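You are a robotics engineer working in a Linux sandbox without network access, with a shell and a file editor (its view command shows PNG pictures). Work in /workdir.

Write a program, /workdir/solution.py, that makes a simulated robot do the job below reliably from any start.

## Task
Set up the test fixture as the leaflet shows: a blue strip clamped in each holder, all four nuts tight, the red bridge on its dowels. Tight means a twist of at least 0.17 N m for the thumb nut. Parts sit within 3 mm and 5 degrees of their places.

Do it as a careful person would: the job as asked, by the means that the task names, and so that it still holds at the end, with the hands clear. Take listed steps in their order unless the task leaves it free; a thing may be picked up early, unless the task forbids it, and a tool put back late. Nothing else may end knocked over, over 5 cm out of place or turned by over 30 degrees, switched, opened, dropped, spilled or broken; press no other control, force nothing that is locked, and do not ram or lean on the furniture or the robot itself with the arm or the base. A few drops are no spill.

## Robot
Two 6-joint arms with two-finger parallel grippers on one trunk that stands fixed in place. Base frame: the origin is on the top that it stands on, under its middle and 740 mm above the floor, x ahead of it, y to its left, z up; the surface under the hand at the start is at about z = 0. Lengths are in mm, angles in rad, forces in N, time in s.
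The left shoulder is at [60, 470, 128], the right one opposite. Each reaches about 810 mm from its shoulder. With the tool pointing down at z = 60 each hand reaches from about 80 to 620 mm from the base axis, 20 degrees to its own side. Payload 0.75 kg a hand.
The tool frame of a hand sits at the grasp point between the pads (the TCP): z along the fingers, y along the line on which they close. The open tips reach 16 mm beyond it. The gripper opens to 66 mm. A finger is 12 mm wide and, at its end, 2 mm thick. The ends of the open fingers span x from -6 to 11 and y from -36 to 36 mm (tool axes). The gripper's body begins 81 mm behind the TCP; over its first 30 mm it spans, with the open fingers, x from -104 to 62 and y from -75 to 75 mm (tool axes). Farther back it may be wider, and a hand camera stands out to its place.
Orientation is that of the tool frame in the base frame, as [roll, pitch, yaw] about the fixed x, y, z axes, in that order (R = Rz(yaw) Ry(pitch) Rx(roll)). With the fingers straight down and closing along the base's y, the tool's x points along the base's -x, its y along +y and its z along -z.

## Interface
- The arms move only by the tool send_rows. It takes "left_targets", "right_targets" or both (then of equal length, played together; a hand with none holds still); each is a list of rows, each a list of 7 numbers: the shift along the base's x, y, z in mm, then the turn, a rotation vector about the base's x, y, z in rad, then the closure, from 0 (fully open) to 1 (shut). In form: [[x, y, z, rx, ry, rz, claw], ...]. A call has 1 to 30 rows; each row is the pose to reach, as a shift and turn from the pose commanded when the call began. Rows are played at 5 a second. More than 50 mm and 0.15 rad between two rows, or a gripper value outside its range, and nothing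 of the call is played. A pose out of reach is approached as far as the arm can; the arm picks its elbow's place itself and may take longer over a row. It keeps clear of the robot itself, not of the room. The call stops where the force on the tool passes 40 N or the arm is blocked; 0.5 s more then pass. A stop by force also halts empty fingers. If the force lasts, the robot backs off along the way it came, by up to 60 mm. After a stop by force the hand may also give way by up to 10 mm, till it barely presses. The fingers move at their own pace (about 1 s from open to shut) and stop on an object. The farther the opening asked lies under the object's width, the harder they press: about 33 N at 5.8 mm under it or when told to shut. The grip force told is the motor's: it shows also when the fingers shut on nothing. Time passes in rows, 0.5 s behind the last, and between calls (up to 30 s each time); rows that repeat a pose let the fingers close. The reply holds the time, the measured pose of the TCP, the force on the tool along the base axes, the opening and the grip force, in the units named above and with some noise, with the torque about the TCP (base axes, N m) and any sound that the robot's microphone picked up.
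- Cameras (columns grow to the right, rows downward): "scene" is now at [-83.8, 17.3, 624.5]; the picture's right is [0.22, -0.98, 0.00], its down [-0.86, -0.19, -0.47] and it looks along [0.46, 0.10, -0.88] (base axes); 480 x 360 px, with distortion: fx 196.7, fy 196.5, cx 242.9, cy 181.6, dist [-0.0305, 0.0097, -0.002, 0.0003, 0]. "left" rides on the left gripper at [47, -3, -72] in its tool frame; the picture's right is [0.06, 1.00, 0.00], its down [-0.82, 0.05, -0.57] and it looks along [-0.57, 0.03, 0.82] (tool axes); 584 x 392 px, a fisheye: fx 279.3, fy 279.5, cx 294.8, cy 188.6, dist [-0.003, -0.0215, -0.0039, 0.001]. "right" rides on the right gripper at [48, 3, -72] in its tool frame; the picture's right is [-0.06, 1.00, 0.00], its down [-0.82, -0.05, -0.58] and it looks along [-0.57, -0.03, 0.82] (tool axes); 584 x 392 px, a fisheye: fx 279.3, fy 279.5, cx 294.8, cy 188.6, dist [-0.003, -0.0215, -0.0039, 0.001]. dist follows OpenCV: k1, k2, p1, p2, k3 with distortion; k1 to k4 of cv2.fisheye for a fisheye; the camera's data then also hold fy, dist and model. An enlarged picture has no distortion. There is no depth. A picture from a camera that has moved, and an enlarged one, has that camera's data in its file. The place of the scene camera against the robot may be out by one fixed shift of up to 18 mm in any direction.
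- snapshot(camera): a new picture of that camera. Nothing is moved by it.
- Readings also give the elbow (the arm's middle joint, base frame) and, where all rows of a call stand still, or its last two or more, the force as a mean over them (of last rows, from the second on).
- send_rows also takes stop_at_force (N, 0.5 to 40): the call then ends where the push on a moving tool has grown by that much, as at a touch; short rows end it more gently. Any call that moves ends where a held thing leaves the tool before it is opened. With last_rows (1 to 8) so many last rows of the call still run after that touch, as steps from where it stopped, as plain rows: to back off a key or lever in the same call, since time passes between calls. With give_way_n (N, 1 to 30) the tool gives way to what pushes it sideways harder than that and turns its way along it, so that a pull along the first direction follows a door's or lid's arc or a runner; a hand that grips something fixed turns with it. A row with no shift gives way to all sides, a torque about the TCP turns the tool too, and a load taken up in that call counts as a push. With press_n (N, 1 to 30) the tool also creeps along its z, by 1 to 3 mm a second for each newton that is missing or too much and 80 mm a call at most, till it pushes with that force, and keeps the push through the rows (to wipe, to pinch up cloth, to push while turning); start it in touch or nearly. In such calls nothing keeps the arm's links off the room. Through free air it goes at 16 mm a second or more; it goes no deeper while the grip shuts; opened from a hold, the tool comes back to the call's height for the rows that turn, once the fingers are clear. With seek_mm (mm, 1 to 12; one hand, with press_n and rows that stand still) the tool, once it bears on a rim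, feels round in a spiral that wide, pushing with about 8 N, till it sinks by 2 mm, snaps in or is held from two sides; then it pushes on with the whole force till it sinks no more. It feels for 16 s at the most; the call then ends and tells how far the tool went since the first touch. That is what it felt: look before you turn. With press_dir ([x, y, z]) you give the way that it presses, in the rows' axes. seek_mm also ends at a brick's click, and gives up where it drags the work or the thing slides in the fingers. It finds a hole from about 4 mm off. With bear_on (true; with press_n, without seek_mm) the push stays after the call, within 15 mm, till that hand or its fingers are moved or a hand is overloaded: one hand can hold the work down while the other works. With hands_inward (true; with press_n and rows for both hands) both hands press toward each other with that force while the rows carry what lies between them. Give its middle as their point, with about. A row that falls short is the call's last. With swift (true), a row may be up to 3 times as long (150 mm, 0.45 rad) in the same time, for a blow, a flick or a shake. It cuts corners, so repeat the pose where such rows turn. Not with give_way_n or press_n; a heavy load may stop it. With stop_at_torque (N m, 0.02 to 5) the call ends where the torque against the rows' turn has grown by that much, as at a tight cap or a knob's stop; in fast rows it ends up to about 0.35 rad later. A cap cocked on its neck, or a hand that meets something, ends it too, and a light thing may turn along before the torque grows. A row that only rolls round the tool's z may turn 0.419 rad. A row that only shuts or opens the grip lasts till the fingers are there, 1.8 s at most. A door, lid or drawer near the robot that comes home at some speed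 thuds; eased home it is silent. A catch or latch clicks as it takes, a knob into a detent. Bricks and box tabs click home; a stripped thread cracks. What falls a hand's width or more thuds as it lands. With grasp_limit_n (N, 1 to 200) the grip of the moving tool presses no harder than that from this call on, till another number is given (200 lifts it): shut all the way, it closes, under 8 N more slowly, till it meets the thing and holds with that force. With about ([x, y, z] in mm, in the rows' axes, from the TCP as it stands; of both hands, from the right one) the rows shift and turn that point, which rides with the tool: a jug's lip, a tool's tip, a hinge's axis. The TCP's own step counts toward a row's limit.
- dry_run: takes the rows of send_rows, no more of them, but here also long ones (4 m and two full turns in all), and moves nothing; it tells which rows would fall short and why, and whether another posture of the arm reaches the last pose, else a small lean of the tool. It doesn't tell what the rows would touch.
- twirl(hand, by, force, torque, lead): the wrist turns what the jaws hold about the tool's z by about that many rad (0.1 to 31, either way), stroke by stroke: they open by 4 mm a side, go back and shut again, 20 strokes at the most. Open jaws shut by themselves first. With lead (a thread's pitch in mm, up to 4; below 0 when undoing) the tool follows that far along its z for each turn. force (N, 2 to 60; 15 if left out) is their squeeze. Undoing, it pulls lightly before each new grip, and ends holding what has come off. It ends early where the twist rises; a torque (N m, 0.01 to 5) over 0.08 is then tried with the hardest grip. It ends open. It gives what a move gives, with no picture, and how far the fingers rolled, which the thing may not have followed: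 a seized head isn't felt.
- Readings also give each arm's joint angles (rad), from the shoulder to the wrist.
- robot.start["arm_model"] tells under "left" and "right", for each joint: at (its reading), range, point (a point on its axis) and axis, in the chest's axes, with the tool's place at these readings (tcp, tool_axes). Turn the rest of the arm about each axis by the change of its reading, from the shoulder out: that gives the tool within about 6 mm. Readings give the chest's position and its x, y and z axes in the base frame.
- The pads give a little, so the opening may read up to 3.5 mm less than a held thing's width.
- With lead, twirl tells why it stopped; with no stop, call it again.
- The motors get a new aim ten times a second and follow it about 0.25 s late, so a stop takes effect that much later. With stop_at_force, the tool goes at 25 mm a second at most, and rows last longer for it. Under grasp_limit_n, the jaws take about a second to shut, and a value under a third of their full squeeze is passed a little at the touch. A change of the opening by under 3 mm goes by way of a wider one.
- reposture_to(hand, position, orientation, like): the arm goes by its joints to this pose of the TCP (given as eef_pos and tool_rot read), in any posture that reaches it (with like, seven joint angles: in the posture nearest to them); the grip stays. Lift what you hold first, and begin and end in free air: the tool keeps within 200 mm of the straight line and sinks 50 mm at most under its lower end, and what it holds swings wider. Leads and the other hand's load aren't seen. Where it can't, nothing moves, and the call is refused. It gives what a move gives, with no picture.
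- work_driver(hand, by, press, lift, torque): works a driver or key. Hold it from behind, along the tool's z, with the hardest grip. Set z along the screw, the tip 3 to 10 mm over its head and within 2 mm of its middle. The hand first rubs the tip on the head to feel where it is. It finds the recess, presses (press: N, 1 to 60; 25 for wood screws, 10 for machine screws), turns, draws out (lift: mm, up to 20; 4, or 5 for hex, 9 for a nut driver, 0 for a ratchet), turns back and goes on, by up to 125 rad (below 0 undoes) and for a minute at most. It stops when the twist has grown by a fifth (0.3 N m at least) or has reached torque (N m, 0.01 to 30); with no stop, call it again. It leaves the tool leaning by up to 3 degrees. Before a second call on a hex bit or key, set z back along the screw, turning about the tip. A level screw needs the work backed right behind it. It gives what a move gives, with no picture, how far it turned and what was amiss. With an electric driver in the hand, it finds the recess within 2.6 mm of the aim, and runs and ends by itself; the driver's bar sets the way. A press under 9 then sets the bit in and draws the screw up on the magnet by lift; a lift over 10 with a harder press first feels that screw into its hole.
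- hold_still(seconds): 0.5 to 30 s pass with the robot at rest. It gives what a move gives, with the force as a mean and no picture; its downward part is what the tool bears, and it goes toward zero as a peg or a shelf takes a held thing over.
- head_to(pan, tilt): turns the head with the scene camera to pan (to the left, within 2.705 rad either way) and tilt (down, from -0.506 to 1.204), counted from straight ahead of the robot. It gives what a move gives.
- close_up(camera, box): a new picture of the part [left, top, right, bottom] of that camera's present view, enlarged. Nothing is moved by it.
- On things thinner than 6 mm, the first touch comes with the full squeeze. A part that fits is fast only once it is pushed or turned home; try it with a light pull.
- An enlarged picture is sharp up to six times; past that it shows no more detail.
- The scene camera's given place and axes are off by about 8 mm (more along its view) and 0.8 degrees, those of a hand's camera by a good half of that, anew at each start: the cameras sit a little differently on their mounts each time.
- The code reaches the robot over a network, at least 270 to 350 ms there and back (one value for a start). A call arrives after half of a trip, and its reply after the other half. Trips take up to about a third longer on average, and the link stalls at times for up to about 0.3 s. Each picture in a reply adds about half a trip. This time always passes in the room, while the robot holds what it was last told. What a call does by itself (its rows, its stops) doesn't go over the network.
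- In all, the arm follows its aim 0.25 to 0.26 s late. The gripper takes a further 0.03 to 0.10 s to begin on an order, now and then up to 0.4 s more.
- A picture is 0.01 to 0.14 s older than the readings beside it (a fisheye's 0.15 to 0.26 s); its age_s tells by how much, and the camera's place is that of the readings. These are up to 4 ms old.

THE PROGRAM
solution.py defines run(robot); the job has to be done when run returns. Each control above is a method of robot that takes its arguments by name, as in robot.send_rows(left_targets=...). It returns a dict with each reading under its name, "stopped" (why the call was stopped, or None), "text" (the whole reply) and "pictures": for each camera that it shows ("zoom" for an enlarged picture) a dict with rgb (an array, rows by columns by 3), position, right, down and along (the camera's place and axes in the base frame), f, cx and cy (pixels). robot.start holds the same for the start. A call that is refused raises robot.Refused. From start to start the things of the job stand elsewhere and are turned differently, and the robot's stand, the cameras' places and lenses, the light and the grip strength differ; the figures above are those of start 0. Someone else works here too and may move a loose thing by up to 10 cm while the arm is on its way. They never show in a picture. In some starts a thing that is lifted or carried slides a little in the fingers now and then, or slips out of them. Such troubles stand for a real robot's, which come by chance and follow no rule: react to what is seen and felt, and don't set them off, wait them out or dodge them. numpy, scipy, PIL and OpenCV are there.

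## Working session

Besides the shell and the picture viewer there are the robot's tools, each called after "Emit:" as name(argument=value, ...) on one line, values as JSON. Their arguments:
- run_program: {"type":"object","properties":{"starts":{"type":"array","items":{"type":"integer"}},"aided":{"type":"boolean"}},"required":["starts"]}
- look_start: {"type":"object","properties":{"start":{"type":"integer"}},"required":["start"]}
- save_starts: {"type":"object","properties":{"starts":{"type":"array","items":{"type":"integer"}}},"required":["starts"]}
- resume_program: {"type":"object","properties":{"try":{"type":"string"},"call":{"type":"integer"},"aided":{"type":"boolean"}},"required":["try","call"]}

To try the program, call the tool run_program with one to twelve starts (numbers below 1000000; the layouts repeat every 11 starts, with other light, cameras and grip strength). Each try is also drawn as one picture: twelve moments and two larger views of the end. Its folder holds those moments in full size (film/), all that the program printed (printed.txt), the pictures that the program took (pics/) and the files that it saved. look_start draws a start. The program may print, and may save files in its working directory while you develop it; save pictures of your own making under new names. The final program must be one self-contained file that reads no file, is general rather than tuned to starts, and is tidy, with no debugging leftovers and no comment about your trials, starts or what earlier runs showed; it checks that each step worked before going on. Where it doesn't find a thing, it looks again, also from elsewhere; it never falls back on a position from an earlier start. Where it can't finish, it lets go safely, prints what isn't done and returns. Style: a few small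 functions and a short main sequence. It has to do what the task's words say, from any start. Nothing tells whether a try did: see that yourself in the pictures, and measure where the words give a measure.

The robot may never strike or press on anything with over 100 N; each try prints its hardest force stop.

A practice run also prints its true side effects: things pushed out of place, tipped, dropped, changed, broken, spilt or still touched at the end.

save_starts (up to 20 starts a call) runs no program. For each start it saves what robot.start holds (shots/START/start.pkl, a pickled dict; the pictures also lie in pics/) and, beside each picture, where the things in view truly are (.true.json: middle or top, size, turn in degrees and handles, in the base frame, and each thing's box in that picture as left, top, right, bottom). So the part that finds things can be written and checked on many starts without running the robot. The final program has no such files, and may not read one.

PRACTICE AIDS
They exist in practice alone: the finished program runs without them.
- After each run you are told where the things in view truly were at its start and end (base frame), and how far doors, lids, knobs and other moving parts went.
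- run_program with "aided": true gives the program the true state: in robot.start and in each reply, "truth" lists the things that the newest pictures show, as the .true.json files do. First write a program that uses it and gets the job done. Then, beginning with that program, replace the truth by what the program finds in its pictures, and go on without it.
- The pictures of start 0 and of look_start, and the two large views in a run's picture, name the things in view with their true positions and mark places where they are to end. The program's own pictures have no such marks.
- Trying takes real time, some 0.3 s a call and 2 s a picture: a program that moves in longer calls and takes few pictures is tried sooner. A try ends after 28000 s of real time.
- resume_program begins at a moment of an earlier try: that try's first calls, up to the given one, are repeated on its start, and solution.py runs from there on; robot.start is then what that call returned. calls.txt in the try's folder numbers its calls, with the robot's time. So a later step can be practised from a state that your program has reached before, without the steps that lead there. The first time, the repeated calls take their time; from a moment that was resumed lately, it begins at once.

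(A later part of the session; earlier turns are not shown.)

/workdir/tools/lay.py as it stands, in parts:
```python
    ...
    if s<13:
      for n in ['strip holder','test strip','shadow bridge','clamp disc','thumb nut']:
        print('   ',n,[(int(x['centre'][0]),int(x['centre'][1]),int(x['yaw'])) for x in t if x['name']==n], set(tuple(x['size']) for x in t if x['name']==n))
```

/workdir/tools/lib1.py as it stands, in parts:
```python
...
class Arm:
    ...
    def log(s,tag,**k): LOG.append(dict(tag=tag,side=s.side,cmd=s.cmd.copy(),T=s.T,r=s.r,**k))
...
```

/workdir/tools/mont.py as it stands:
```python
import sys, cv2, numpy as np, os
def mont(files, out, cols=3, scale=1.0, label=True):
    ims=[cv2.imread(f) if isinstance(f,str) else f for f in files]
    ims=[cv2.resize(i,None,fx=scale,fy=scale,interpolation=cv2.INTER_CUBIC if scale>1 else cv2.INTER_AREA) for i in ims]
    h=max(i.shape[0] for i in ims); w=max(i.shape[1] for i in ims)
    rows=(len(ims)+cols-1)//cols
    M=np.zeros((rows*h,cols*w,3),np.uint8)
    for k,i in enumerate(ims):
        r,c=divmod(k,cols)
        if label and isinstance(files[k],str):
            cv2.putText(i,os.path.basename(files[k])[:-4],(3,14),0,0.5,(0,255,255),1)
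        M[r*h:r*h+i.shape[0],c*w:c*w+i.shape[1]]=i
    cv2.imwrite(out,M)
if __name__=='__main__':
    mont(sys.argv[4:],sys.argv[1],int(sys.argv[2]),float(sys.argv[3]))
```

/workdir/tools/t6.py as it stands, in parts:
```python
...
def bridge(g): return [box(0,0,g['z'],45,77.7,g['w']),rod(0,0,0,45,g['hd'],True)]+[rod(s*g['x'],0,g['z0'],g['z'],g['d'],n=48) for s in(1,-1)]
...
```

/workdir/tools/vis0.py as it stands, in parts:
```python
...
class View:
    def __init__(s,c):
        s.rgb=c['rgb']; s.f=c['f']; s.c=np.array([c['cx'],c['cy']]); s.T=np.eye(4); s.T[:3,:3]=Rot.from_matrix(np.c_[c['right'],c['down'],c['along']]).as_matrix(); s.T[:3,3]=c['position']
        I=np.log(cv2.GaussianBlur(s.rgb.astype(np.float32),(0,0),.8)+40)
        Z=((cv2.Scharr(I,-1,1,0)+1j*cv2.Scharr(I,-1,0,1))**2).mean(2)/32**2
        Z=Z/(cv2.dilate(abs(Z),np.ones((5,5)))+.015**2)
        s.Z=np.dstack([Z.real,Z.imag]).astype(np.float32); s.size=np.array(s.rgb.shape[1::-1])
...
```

View /workdir/tmp/a.png

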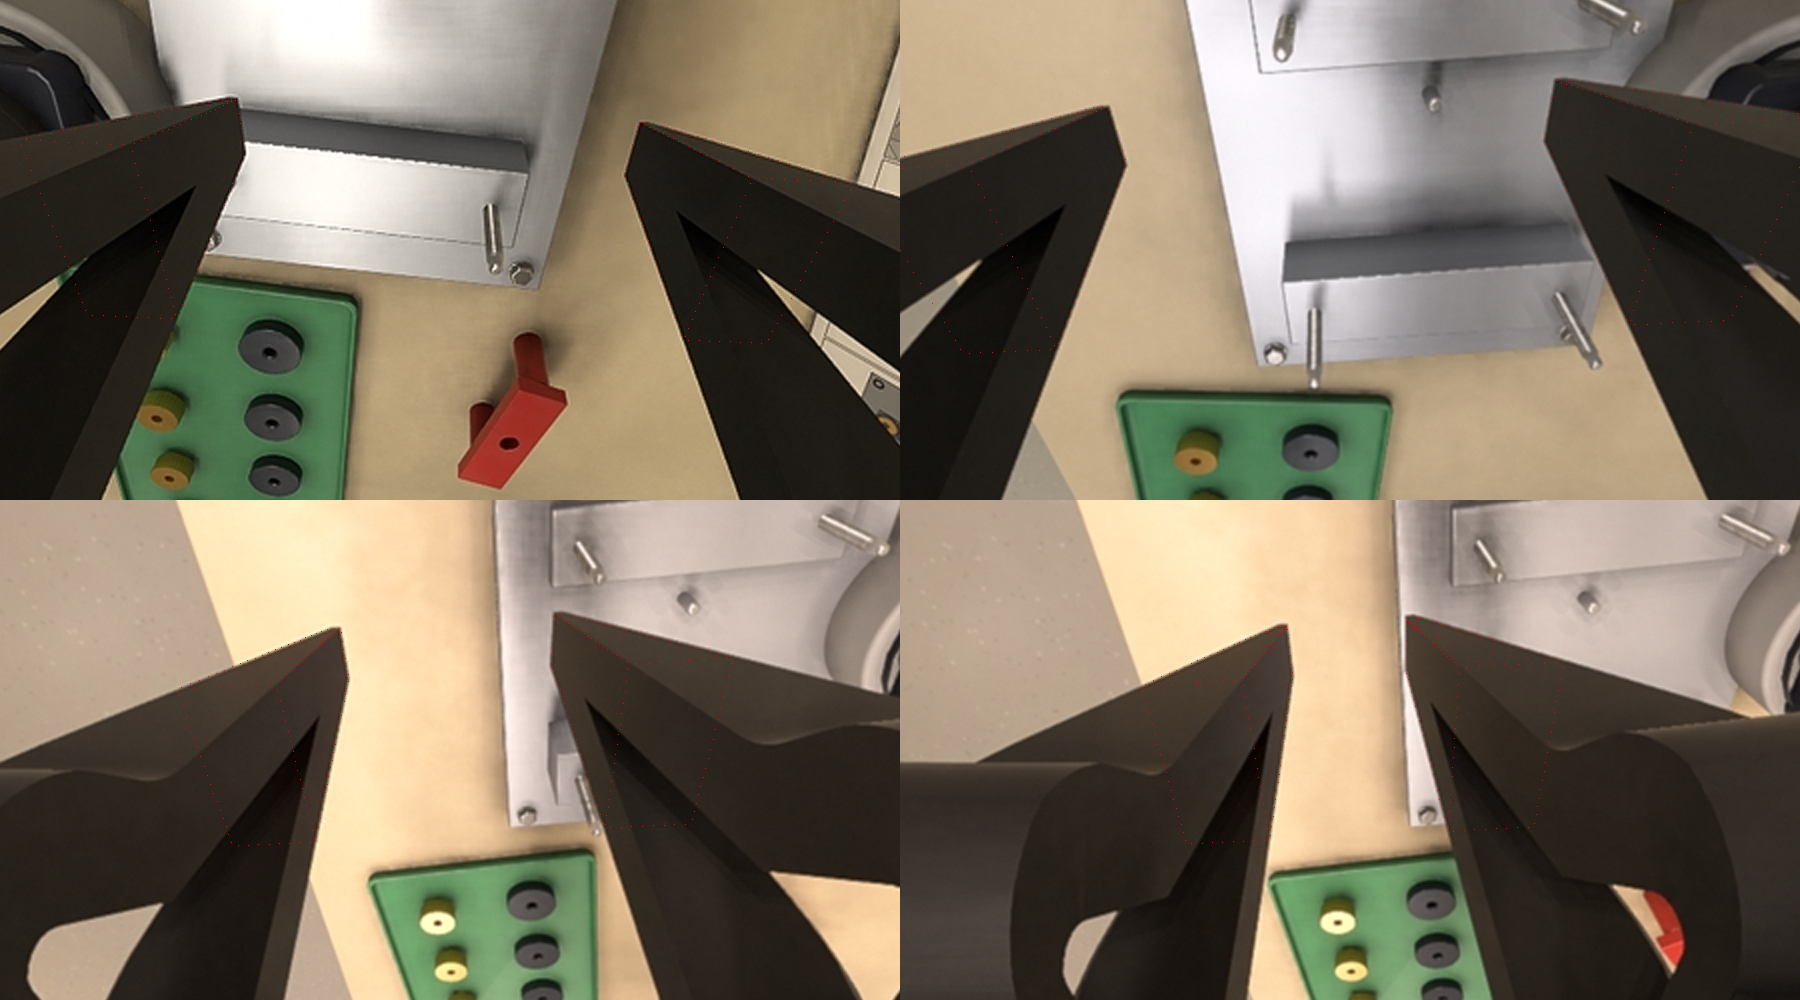

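View /workdir/tmp/b.png

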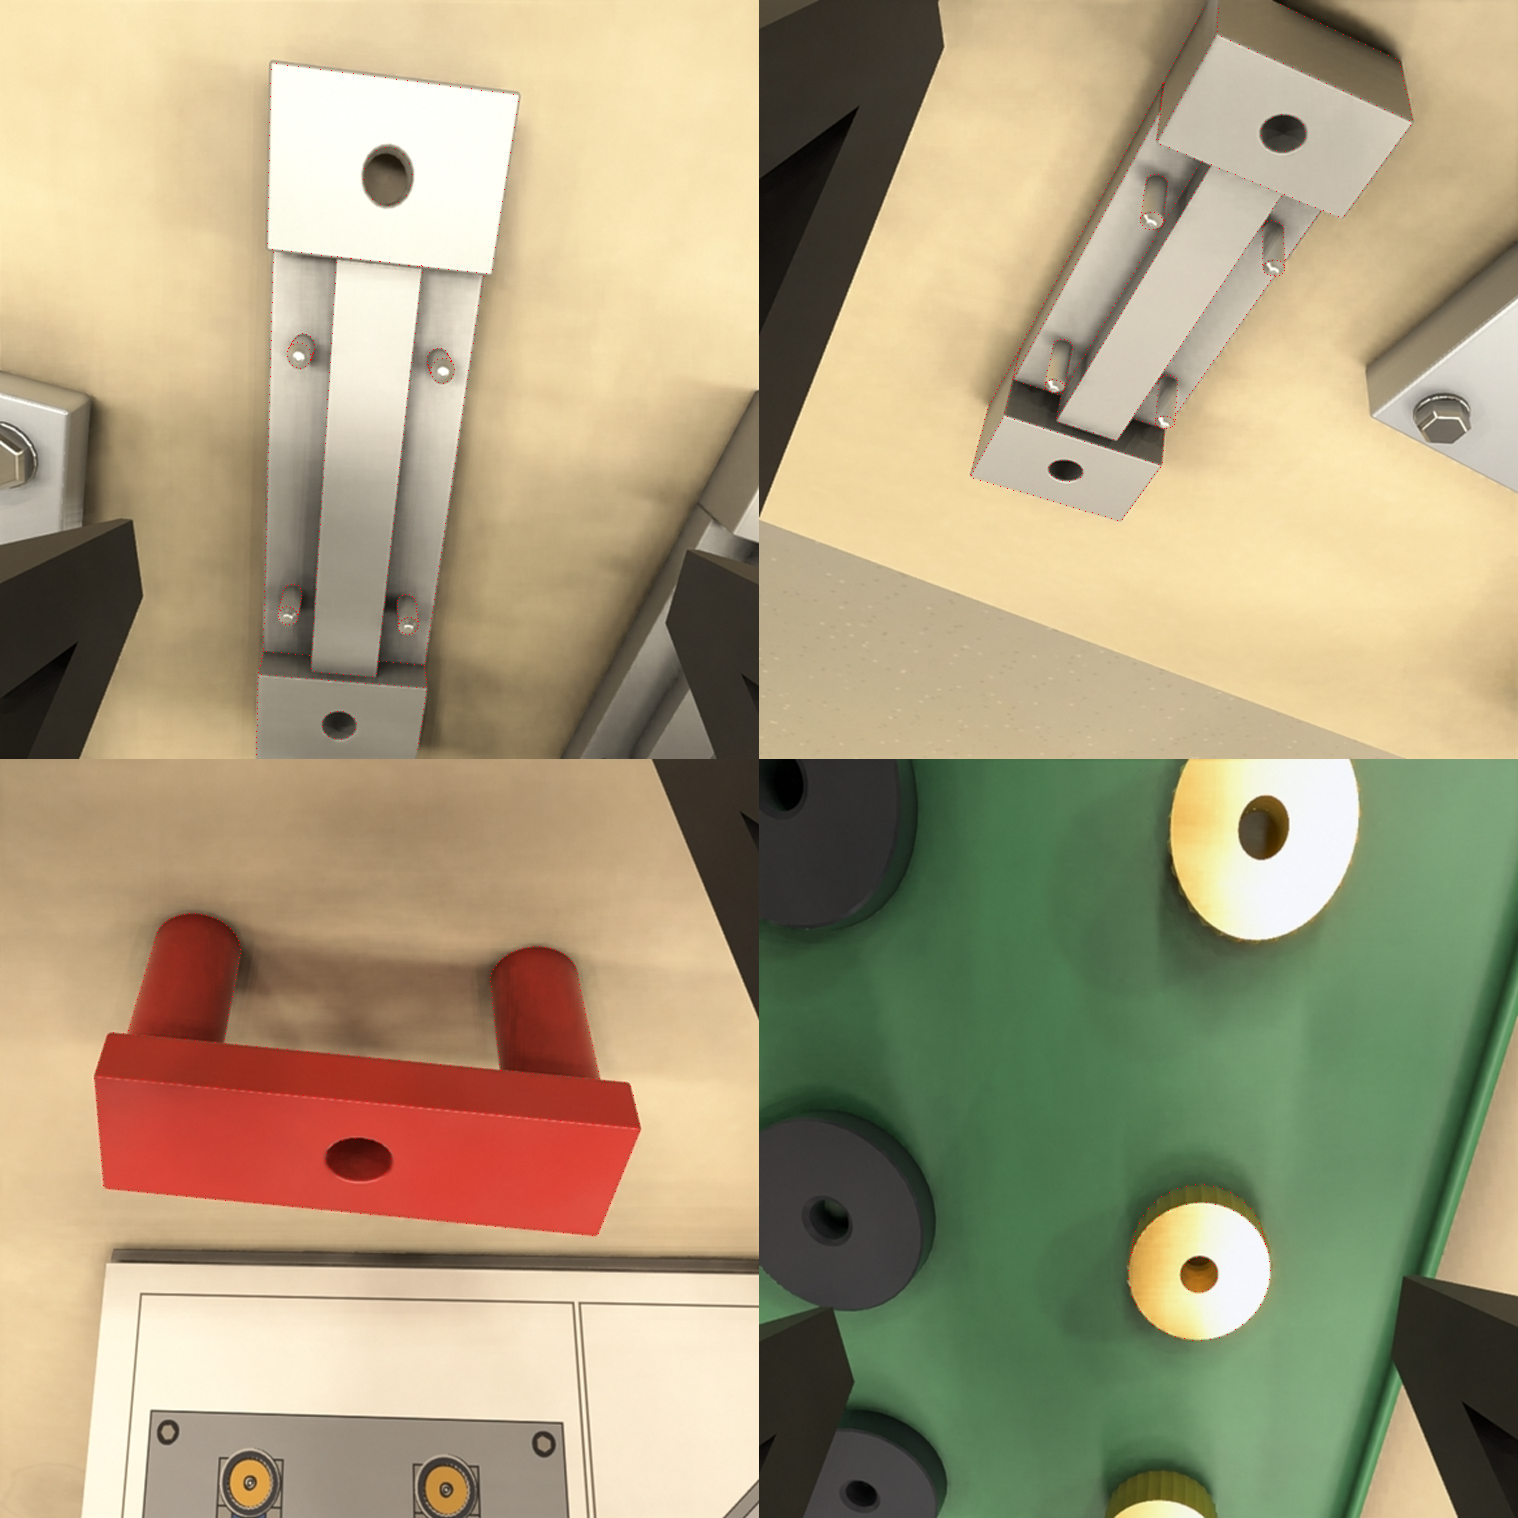

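```bash
cd /workdir; mkdir -p src; cat > src/a_vision.py <<'EOF'
"""Sets up the test fixture: holders, strips, clamp discs, thumb nuts and bridge.

Every thing has a wire model that is fitted to the edges in a picture. The bolted-down
base plate serves as the reference by which the cameras and the arms are calibrated.
Poses are 4 x 4 matrices, in mm. A part's origin is under its middle, x along its length.
"""
from dataclasses import dataclass

import cv2
import numpy as np
from numpy.linalg import inv, norm, solve
from scipy.spatial.transform import Rotation

# ---------------------------------------------------------------- poses

SIGNS = (1, -1)
DOWN = np.diag([-1.0, 1, -1, 1])


def pose(shift=(0, 0, 0), turn=(0, 0, 0)):
    T = np.eye(4)
    T[:3, :3], T[:3, 3] = Rotation.from_rotvec(turn).as_matrix(), shift
    return T


def pose6(x):
    return pose(x[:3], x[3:])


def vector6(T):
    return np.r_[T[:3, 3], Rotation.from_matrix(T[:3, :3]).as_rotvec()]


def offset(A, B):
    """Shift and turn, in base axes, that take pose B to pose A."""
    return np.r_[A[:3, 3] - B[:3, 3], vector6(A @ inv(B))[3:]]


def upright(place, yaw=0.0):
    return pose(place, (0, 0, yaw))


def raised(T, by):
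    return pose((0, 0, by)) @ T


def yaw_of(T):
    return np.arctan2(T[1, 0], T[0, 0])


def apply(T, points):
    return np.asarray(points) @ T[:3, :3].T + T[:3, 3]


def unit(v):
    return v / (norm(v, axis=-1, keepdims=True) + 1e-12)


def doubt(mm, rad):
    """Covariance of a pose."""
    return np.diag(np.r_[np.ones(3) * mm, np.ones(3) * rad] ** 2)


# ---------------------------------------------------------------- models

class Solid:
    """A convex body between two polygons, with points sampled along its edges."""

    def __init__(self, low, high, hole=False):
        n = len(low)
        after = np.roll(np.arange(n), -1)
        anchors = np.vstack([low, low[0], high[0]])
        normals = unit(np.vstack([np.cross(high[after] - low, high - low[after]), [[0, 0, 1]] * 2]))
        normals *= np.sign(((anchors - (low + high).mean(0) / 2) * normals).sum(1))[:, None]
        self.hole, self.normals, self.levels = hole, normals, (normals * anchors).sum(1)
        edges = [(high[i], high[after[i]], i, n + 1, False) for i in range(n)]
        if not hole:
            edges += [(low[i], low[after[i]], i, n, False) for i in range(n)]
            edges += [(low[i], high[i], i, (i - 1) % n, n > 4) for i in range(n)]
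        rows = []
        for a, b, *faces in edges:
            count = max(1, int(norm(b - a) / 1.5))
            rows += [[*(a + (b - a) * (k + .5) / count), *(b - a) / count, *faces] for k in range(count)]
        rows = np.array(rows)
        self.samples, self.faces, self.round = rows[:, :6], rows[:, 6:8].astype(int), rows[:, 8] > 0

    def facing(self, eye):
        """The samples (point, step along the edge) that are turned to the eye."""
        front = (self.normals @ eye > self.levels)[self.faces]
        outer = np.where(self.round, front[:, 0] != front[:, 1], front.any(1))
        return self.samples[front[:, 1] if self.hole else outer]

    def hides(self, eye, points, margin):
        slope = (points - eye) @ self.normals.T + 1e-9
        t = (self.levels + margin - self.normals @ eye) / slope
        return np.where(slope < 0, t, 0).max(1) < np.where(slope > 0, t, 1).min(1).clip(max=1)


def prism(outline, z0, z1, hole=False):
    return Solid(*(np.c_[outline, np.full(len(outline), z)] for z in (z0, z1)), hole)


def rectangle(x0, x1, y0, y1):
    return np.array([[x0, y0], [x1, y0], [x1, y1], [x0, y1]], float)


def block(x, y, z0, z1, length, width):
    return prism(rectangle(x - length / 2, x + length / 2, y - width / 2, y + width / 2), z0, z1)


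def rod(x, y, z0, z1, diameter, hole=False):
    n = 20 if diameter < 14 else 60
    angles = np.arange(n) * 2 * np.pi / n
    radius = diameter / 2 / np.cos(np.pi / n)
    return prism(np.c_[x + radius * np.cos(angles), y + radius * np.sin(angles)], z0, z1, hole)


def finger_tips(gap, back=30):
    """The last `back` mm of both fingers, in the tool frame."""
    def section(s, h):
        inner, outer = gap / 2 + .1 + .099 * h, gap / 2 + 1.96 + .447 * h
        return np.c_[rectangle(-1.4 - .361 * h, 8.4 + .197 * h, s * inner, s * outer), np.full(4, 16 - h)]
    return [Solid(section(s, back), section(s, 0)) for s in SIGNS]


def whole_fingers(gap):
    return finger_tips(gap, 60) + [block(0, s * (gap / 2 + 21), -55, -38, 54, 32) for s in SIGNS]


PLATE_TOP = 14
PADS = ((52, 22), (-58, 44))  # y and top of the low and of the high pad
STUDS = [(50 * s, y, z) for y, z in PADS for s in SIGNS]


@dataclass(eq=False)
class Kind:
    name: str
    solids: list
    top: float            # height of the face by which it is recognised
    round: bool = False
    width: float = 0      # between the fingers
    pinch: tuple = (0, 0)  # tool x of its middle, and height of the fingertips over its foot
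    entry: float = 0      # height over its seat at which it meets its studs, pins or dowels
    rests_at: float = 0   # usual height of what it is laid out on


PLATE = Kind("base plate", top=PLATE_TOP, solids=(
    [block(0, 0, 0, PLATE_TOP, 169.4, 235.3)]
    + [block(0, y, PLATE_TOP, z - .2, 123.1, 33.1) for y, z in PADS]
    + [rod(x, y, z, z + 32.8, 5.7) for x, y, z in STUDS]
    + [rod(x, y, z + 32.8, z + 38.7, 4.8) for x, y, z in STUDS]
    + [rod(0, PADS[0][0] + 31 * s, PLATE_TOP, 28.6, 5.6) for s in SIGNS]))
HOLDER = Kind("strip holder", top=19.8, width=36, pinch=(3, 3.5), entry=39.5, solids=(
    [block(50.3 * s, 0, 0, 19.8, 23.1, 35.8) for s in SIGNS]
    + [block(0, 0, 0, 10, 77.4, 35.8), block(0, 0, 10, 17.1, 77.4, 14)]
    + [rod(50 * s, 0, 0, 19.8, 7.4, hole=True) for s in SIGNS]
    + [rod(24 * s, 12.05 * t, 10, 21.1, 4) for s in SIGNS for t in SIGNS]))
STRIP = Kind("strip", top=2.3, width=19, pinch=(3, -2.5), entry=5, rests_at=20,
             solids=[block(0, 0, 0, 2.3, 75.9, 18.9)])
DISC = Kind("clamp disc", top=9, round=True, width=34, pinch=(3, 2.5), entry=19.5, rests_at=4,
            solids=[rod(0, 0, .3, 9, 33.8), rod(0, 0, 0, 9, 8.85, hole=True)])
NUT = Kind("thumb nut", top=15, round=True, width=24.5, pinch=(0, 3), entry=10.5, rests_at=4,
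           solids=[rod(0, 0, 2.8, 15, 24.5), rod(0, 0, 0, 15, 6.25, hole=True)])
BRIDGE = Kind("bridge", top=45, width=26, pinch=(3, 35), entry=15, solids=(
    [block(0, 0, 36.4, 45, 77.8, 25.9), rod(0, 0, 0, 45, 10, hole=True)]
    + [rod(31 * s, 0, .2, 36.4, 15.7) for s in SIGNS]))


# ---------------------------------------------------------------- seeing

def edge_map(rgb):
    """Edge strength (0 to 1) times cosine and sine of twice the angle of the edge's normal."""
    image = np.log(cv2.GaussianBlur(rgb.astype(np.float32), (0, 0), .8) + 40)
    z = ((cv2.Scharr(image, -1, 1, 0) + 1j * cv2.Scharr(image, -1, 0, 1)) ** 2).mean(2) / 32 ** 2
    z /= cv2.dilate(abs(z), np.ones((5, 5))) + .015 ** 2
    return np.dstack([z.real, z.imag]).astype(np.float32)


def doubled(normals):
    return np.c_[normals[:, 0] ** 2 - normals[:, 1] ** 2, 2 * normals[:, 0] * normals[:, 1]]


@dataclass
class Fit:
    pose: np.ndarray
    cov: np.ndarray
    score: float  # share of the visible outline that lies on edges
    size: float   # pixels of visible outline


class View:
    """An enlarged picture and its camera's pose. A body is a pair (solids, pose)."""

    def __init__(self, picture):
        self.rgb, self.f, self.centre = picture["rgb"], picture["f"], (picture["cx"], picture["cy"])
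        axes = Rotation.from_matrix(np.c_[picture["right"], picture["down"], picture["along"]])
        self.camera = pose(picture["position"], axes.as_rotvec())
        self.edges = edge_map(self.rgb)

    def pixels(self, T, points):
        p = apply(inv(self.camera) @ T, points)
        return self.f * p[..., :2] / np.maximum(p[..., 2:], 1) + self.centre

    def inside(self, uv):
        return ((uv > 3) & (uv < np.array(self.rgb.shape[1::-1]) - 4)).all(-1)

    def response(self, uv, normals, blur=0):
        edges = cv2.GaussianBlur(self.edges, (0, 0), blur) if blur else self.edges
        return (cv2.remap(edges, uv.astype(np.float32), None, cv2.INTER_LINEAR) * doubled(normals)).sum(-1)

    def outline(self, bodies, T, cover):
        """Visible edge samples of bodies that are given in the frame T; cover may hide them."""
        eye, seen = self.camera[:3, 3], []
        for solids, B in bodies:
            samples = np.vstack([solid.facing(apply(inv(T @ B), eye)) for solid in solids])
            seen.append(np.c_[apply(B, samples[:, :3]), samples[:, 3:] @ B[:3, :3].T])
        seen = np.vstack(seen)
        seen = seen[self.inside(self.pixels(T, seen[:, :3]))]
        for solids, B, margin in [(s, T @ B, -.15) for s, B in bodies] + [(s, B, .4) for s, B in cover]:
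            local = apply(inv(B), eye), apply(inv(B) @ T, seen[:, :3])
            seen = seen[~np.any([solid.hides(*local, margin) for solid in solids if not solid.hole], 0)]
        return seen

    def project(self, T, samples):
        """Pixels, normals and weights of samples, and how they move along the normals with T."""
        points = samples[:, :3]
        uv = self.pixels(T, points)
        along = self.pixels(T, points + samples[:, 3:]) - uv
        normals = unit(along[:, ::-1] * [1, -1])
        slopes = [((self.pixels(T @ pose6(d), points) - uv) * normals).sum(1) / 1e-4 for d in np.eye(6) * 1e-4]
        return uv, normals, np.minimum(norm(along, axis=1) / 3, 1), np.stack(slopes, 1)

    def search(self, samples, T, cov):
        """A rough correction of T: random trials that narrow in on ever sharper edge maps."""
        rng, samples = np.random.default_rng(0), samples[::max(1, len(samples) // 300)]
        _, normals, weights, _ = self.project(T, samples)
        trials = rng.multivariate_normal(np.zeros(6), cov, 1500)
        for blur in (6, 5, 4, 3, 3, 2, 2, 1.5):
            turned = samples[:, :3] @ Rotation.from_rotvec(-trials[:, 3:]).as_matrix()
            uv = self.pixels(T, turned + trials[:, None, :3])
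            best = trials[np.argsort(-self.response(uv, normals, blur).clip(0, .8 / blur) @ weights)[:50]]
            noise = rng.multivariate_normal(np.zeros(6), .3 * np.cov(best.T) + 1e-4 * blur * cov, 1500)
            trials = np.vstack([best, np.repeat(best, 30, 0) + noise * rng.uniform(0, 1.3, (1500, 1))])
        return best[0]

    def refine(self, bodies, guess, cov, cover, x):
        """Pulls the outline onto the nearest edges, beginning with the correction x of the guess."""
        for reach in (3, 2, 1.4, 1, 1):
            T = guess @ pose6(x)
            samples = self.outline(bodies, T, cover)
            if len(samples) < 20:
                return Fit(guess, cov, 0, 0)
            uv, normals, weights, J = self.project(T, samples)
            steps = np.arange(-4 * reach, 4 * reach + .1, .5)[:, None]
            strength, dx = self.response(uv + steps[..., None] * normals, normals).clip(0) ** 2, np.zeros(6)
            for _ in range(15):
                pull = strength * np.exp(-.5 * ((steps - J @ dx) / reach) ** 2) + 1e-12
                trust = weights * pull.sum(0) / (pull.sum(0) + 1) / reach ** 2
                info = J.T @ (J * trust[:, None]) + inv(cov)
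                dx = solve(info, J.T @ (trust * (pull * steps).sum(0) / pull.sum(0)) - solve(cov, x))
            x = vector6(pose6(x) @ pose6(dx))
        return Fit(guess @ pose6(x), inv(info), trust.sum() / weights.sum() / .68, 3 * weights.sum())

    def fit(self, bodies, guess, cov, cover=()):
        """The pose near the guess at which the bodies' outline best matches the picture."""
        samples = self.outline(bodies, guess, cover)
        starts = [np.zeros(6)] + ([self.search(samples, guess, cov)] if len(samples) >= 20 else [])
        return max((self.refine(bodies, guess, cov, cover, x) for x in starts), key=lambda fit: fit.score)

    def fit_part(self, kind, guess, cov, cover=()):
        return self.fit([(kind.solids, np.eye(4))], guess, cov, cover)

    def candidates(self, kind, foot, middle, half=260, count=6):
        """Upright poses at which the picture, seen as from above, is most like the part's top."""
        x, y = np.meshgrid(*(np.arange(-half, half + 1) + m for m in middle[:2]))
        uv = self.pixels(np.eye(4), np.dstack([x, y, np.full(x.shape, foot + kind.top)]))
        plan = cv2.remap(self.rgb, uv.astype(np.float32), None, cv2.INTER_LINEAR, borderMode=cv2.BORDER_REPLICATE)
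        edges = cv2.GaussianBlur(edge_map(plan) * self.inside(uv)[..., None], (0, 0), 1)
        rim = np.vstack([solid.samples for solid in kind.solids])
        rim = rim[(abs(rim[:, 2] - kind.top) < .1) & (rim[:, 5] == 0)]
        size = int(norm(rim[:, :2], axis=1).max()) + 2
        yaws, matches = [0] if kind.round else np.arange(-np.pi / 2, np.pi / 2, 3 / size), []
        for yaw in yaws:
            turn, template = upright((0, 0, 0), yaw), np.zeros((2 * size + 1, 2 * size + 1, 2), np.float32)
            u, v, _ = np.round(apply(turn, rim[:, :3]) + size).astype(int).T
            np.add.at(template, (v, u), -doubled(unit(apply(turn, rim[:, 3:]))) / len(rim))
            matches.append(sum(cv2.filter2D(edges[..., c], -1, template[..., c], borderType=0) for c in (0, 1)))
        best, found = np.max(matches, 0), []
        while len(found) < count and best.max() > .2:
            v, u = np.unravel_index(best.argmax(), best.shape)
            found.append(upright((x[v, u], y[v, u], foot), yaws[np.argmax([m[v, u] for m in matches])]))
            cv2.circle(best, (int(u), int(v)), 12, 0, -1)
        return found
EOF
cat > tools/dbg.py <<'EOF'
import numpy as np, cv2
def draw(v,items,scale=1):
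    im=cv2.resize(v.rgb[...,::-1],None,fx=scale,fy=scale,interpolation=cv2.INTER_CUBIC).copy()
    for i,(bodies,T,cover) in enumerate(items):
        P=v.outline(bodies,T,cover)[:,:3]
        for u in np.round((v.pixels(T,P)+.5)*scale-.5).astype(int): im[u[1],u[0]]=[(0,0,255),(0,255,0),(255,0,255),(255,255,0)][i%4]
    return im
EOF
cat > tools/t7.py <<'EOF'
import sys; sys.path[:0]=['tools','src']
from a_vision import *
from dbg import draw
from mont import mont
import pickle,time
np.set_printoptions(precision=2,suppress=True,linewidth=200)
N={HOLDER:'strip holder',STRIP:'test strip',DISC:'clamp disc',NUT:'thumb nut',BRIDGE:'shadow bridge'}
for s in (0,1,4,8):
    D=pickle.load(open(f'runs/004_start{s}/log.pkl','rb')); L=D['log']; tr=D['start']['truth']
    v=View(L[0]['pic']); t=time.time(); c=v.candidates(PLATE,0,[130,0],count=1)
    fs=[v.fit_part(PLATE,c[0]@upright((0,0,0),a),doubt([4,4,12],.015)) for a in(0,np.pi)]; f=max(fs,key=lambda f:f.score); print(s,[f.score for f in fs],vector6(f.pose),time.time()-t)
    F=upright([*f.pose[:2,3],0],yaw_of(f.pose)); cam=F@inv(f.pose)@v.camera
    for i,y in((1,250),(2,-250)):
        v=View(L[i]['pic']); v.camera=cam
        for k in N:
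            t=time.time(); out=[]
            for c in v.candidates(k,k.rests_at,[110,y]):
                f=v.fit_part(k,c,doubt([2,2,4],[.01,.01,.04])); d=min([norm(np.array(x['centre'][:2])-f.pose[:2,3]) for x in tr if x['name']==N[k]])
                uv=v.pixels(f.pose,[[8,3,k.top]]).astype(int)[0].clip(0,[479,357])
                out.append('%s%.2f%s'%('*' if d<33 else '',f.score,v.rgb[uv[1],uv[0]]))
            print('  ',k.name,' '.join(out),round(time.time()-t,1))
EOF
python3 tools/t7.py
```

```text
0 [np.float64(0.6887335031000406), np.float64(0.5038295844123792)] [128.26  36.91 -16.97   0.     0.     0.01] 5.176781415939331
   strip holder *0.63[186 176 164] *0.65[184 175 163] 0.18[158 137 102] 0.49[161 138 101] 0.18[178 158 119] 0.34[182 161 124] 3.3
   strip 0.75[42 38 36] *0.71[ 69  88 124] *0.68[ 71  90 127] 0.67[120 113 103] 0.76[162 150 130] 0.65[41 39 35] 1.9
   clamp disc  0.0
   thumb nut 0.37[158 129  80] 0.38[190 181 168] 0.3
   bridge 0.43[ 69  85 116] 0.41[186 174 153] 0.41[196 191 184] 0.44[186 176 163] 0.44[41 38 34] 0.37[59 55 51] 2.6
   strip holder  1.3
   strip 0.73[95 99 70] 0.65[108  93  71] 0.69[109  94  70] 0.70[107 108  78] 0.60[141 124  94] 0.48[177 154 116] 2.0
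   clamp disc *0.74[59 58 57] *0.73[64 63 63] *0.72[62 60 60] *0.70[62 60 61] 0.5
   thumb nut *0.75[197 151  69] *0.73[209 160  75] *0.79[164 122  55] *0.80[184 141  65] 0.5
   bridge *0.73[171  50  40] 0.31[ 91 130  90] 0.53[147 127  97] 0.49[144 124  94] 0.36[ 94 133  93] 0.44[58 54 49] 2.8
1 [np.float64(0.4604955333182329), np.float64(0.7207986566475899)] [119.26 -20.19   4.17  -0.     0.02   3.13] 4.634745836257935
   strip holder  1.1
   strip 0.76[98 78 59] 0.66[249 248 246] 0.68[115  93  69] 0.74[42 37 33] 0.83[42 36 33] 0.36[ 87 115  82] 1.9
   clamp disc *0.78[77 74 72] *0.78[78 74 74] *0.77[76 71 70] *0.77[74 70 69] 0.40[167 125  64] 0.43[127  89  38] 0.7
   thumb nut *0.80[159 114  52] *0.79[160 119  56] *0.76[160 116  52] *0.80[160 116  53] 0.43[91 40 28] 0.6
   bridge *0.73[213  81  68] 0.46[93 74 55] 0.54[35 29 23] *0.72[213  81  68] 0.45[39 34 31] *0.73[213  81  68] 2.7
   strip holder *0.61[167 153 141] *0.60[154 141 128] 0.17[172 146 111] 0.31[155 134 112] 0.21[174 147 107] 3.2
   strip *0.69[103 119 159] *0.78[199 178 155] *0.68[116 134 173] *0.71[202 182 158] *0.63[174 156 135] 0.58[247 245 242] 2.1
   clamp disc 0.35[186 166 144] 0.2
   thumb nut 0.26[148 135 121] 0.26[157 143 131] 0.26[181 164 150] 0.4
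   bridge 0.41[108  98  89] 0.49[101 118 157] 0.41[114 104  95] 0.44[248 247 243] 0.42[122 110 101] 0.44[107  96  87] 2.7
4 [np.float64(0.714119021589971), np.float64(0.5197194623420553)] [138.23  44.78  -4.66   0.    -0.     0.  ] 4.105808734893799
   strip holder *0.64[177 161 145] *0.63[194 174 158] 0.20[187 157 118] 0.21[215 180 136] 2.7
   strip *0.75[ 85 103 141] *0.72[ 84 103 141] *0.78[192 170 146] 0.75[133 119 107] *0.62[142 123 102] *0.74[ 84 103 139] 2.0
   clamp disc  0.1
   thumb nut 0.25[190 173 154] 0.26[182 164 147] 0.3
   bridge 0.41[221 196 169] 0.40[ 84  98 133] 0.46[179 161 145] 0.39[72 63 56] 0.46[194 176 158] 0.42[163 148 133] 2.8
   strip holder  1.3
   strip 0.75[49 44 38] 0.59[207 172 130] 0.60[101  77  55] 0.35[105 145  97] 0.58[57 50 44] 0.60[207 173 131] 2.0
   clamp disc *0.74[71 65 63] *0.69[72 66 64] *0.69[72 67 64] *0.70[74 67 65] 0.42[186 140  67] 0.41[207 151  66] 0.8
   thumb nut *0.74[197 143  62] *0.73[206 151  68] *0.80[172 121  50] *0.80[166 117  50] 0.6
   bridge *0.76[200  58  45] 0.38[110 147 102] 0.30[107 146  98] 0.39[47 40 36] 0.50[45 38 34] *0.76[198  57  45] 2.9
8 [np.float64(0.4458408479660991), np.float64(0.697746487899827)] [122.87  10.02 -11.81  -0.01   0.02  -3.13] 4.56066632270813
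   strip holder  1.2
   strip 0.82[87 69 52] 0.76[35 32 30] 0.81[94 78 59] 0.62[252 247 247] 0.76[35 32 31] 0.65[82 67 50] 1.9
   clamp disc *0.77[67 66 68] *0.78[65 64 67] *0.77[66 65 67] *0.77[68 67 70] 0.44[143 110  62] 0.43[153 118  66] 0.7
   thumb nut *0.78[146 110  53] *0.73[149 111  53] *0.78[141 107  52] *0.79[146 109  53] *0.78[146 109  53] 0.7
   bridge *0.80[204  82  75] *0.79[203  80  73] *0.80[204  82  75] *0.56[105  55  40] 0.35[30 28 27] 0.45[159 139 109] 2.7
   strip holder *0.58[175 167 159] *0.56[175 167 158] 2.2
   strip *0.68[ 92 113 156] *0.78[194 181 164] *0.66[ 93 114 159] 0.53[80 72 59] 0.42[66 56 44] 0.53[79 68 50] 2.1
   clamp disc  0.1
   thumb nut 0.24[164 155 147] 0.25[165 155 146] 0.3
   bridge 0.44[203 188 170] 0.49[ 93 114 156] 0.40[174 166 157] 0.44[176 168 159] 0.36[118 111 105] 0.41[254 250 250] 2.7
```

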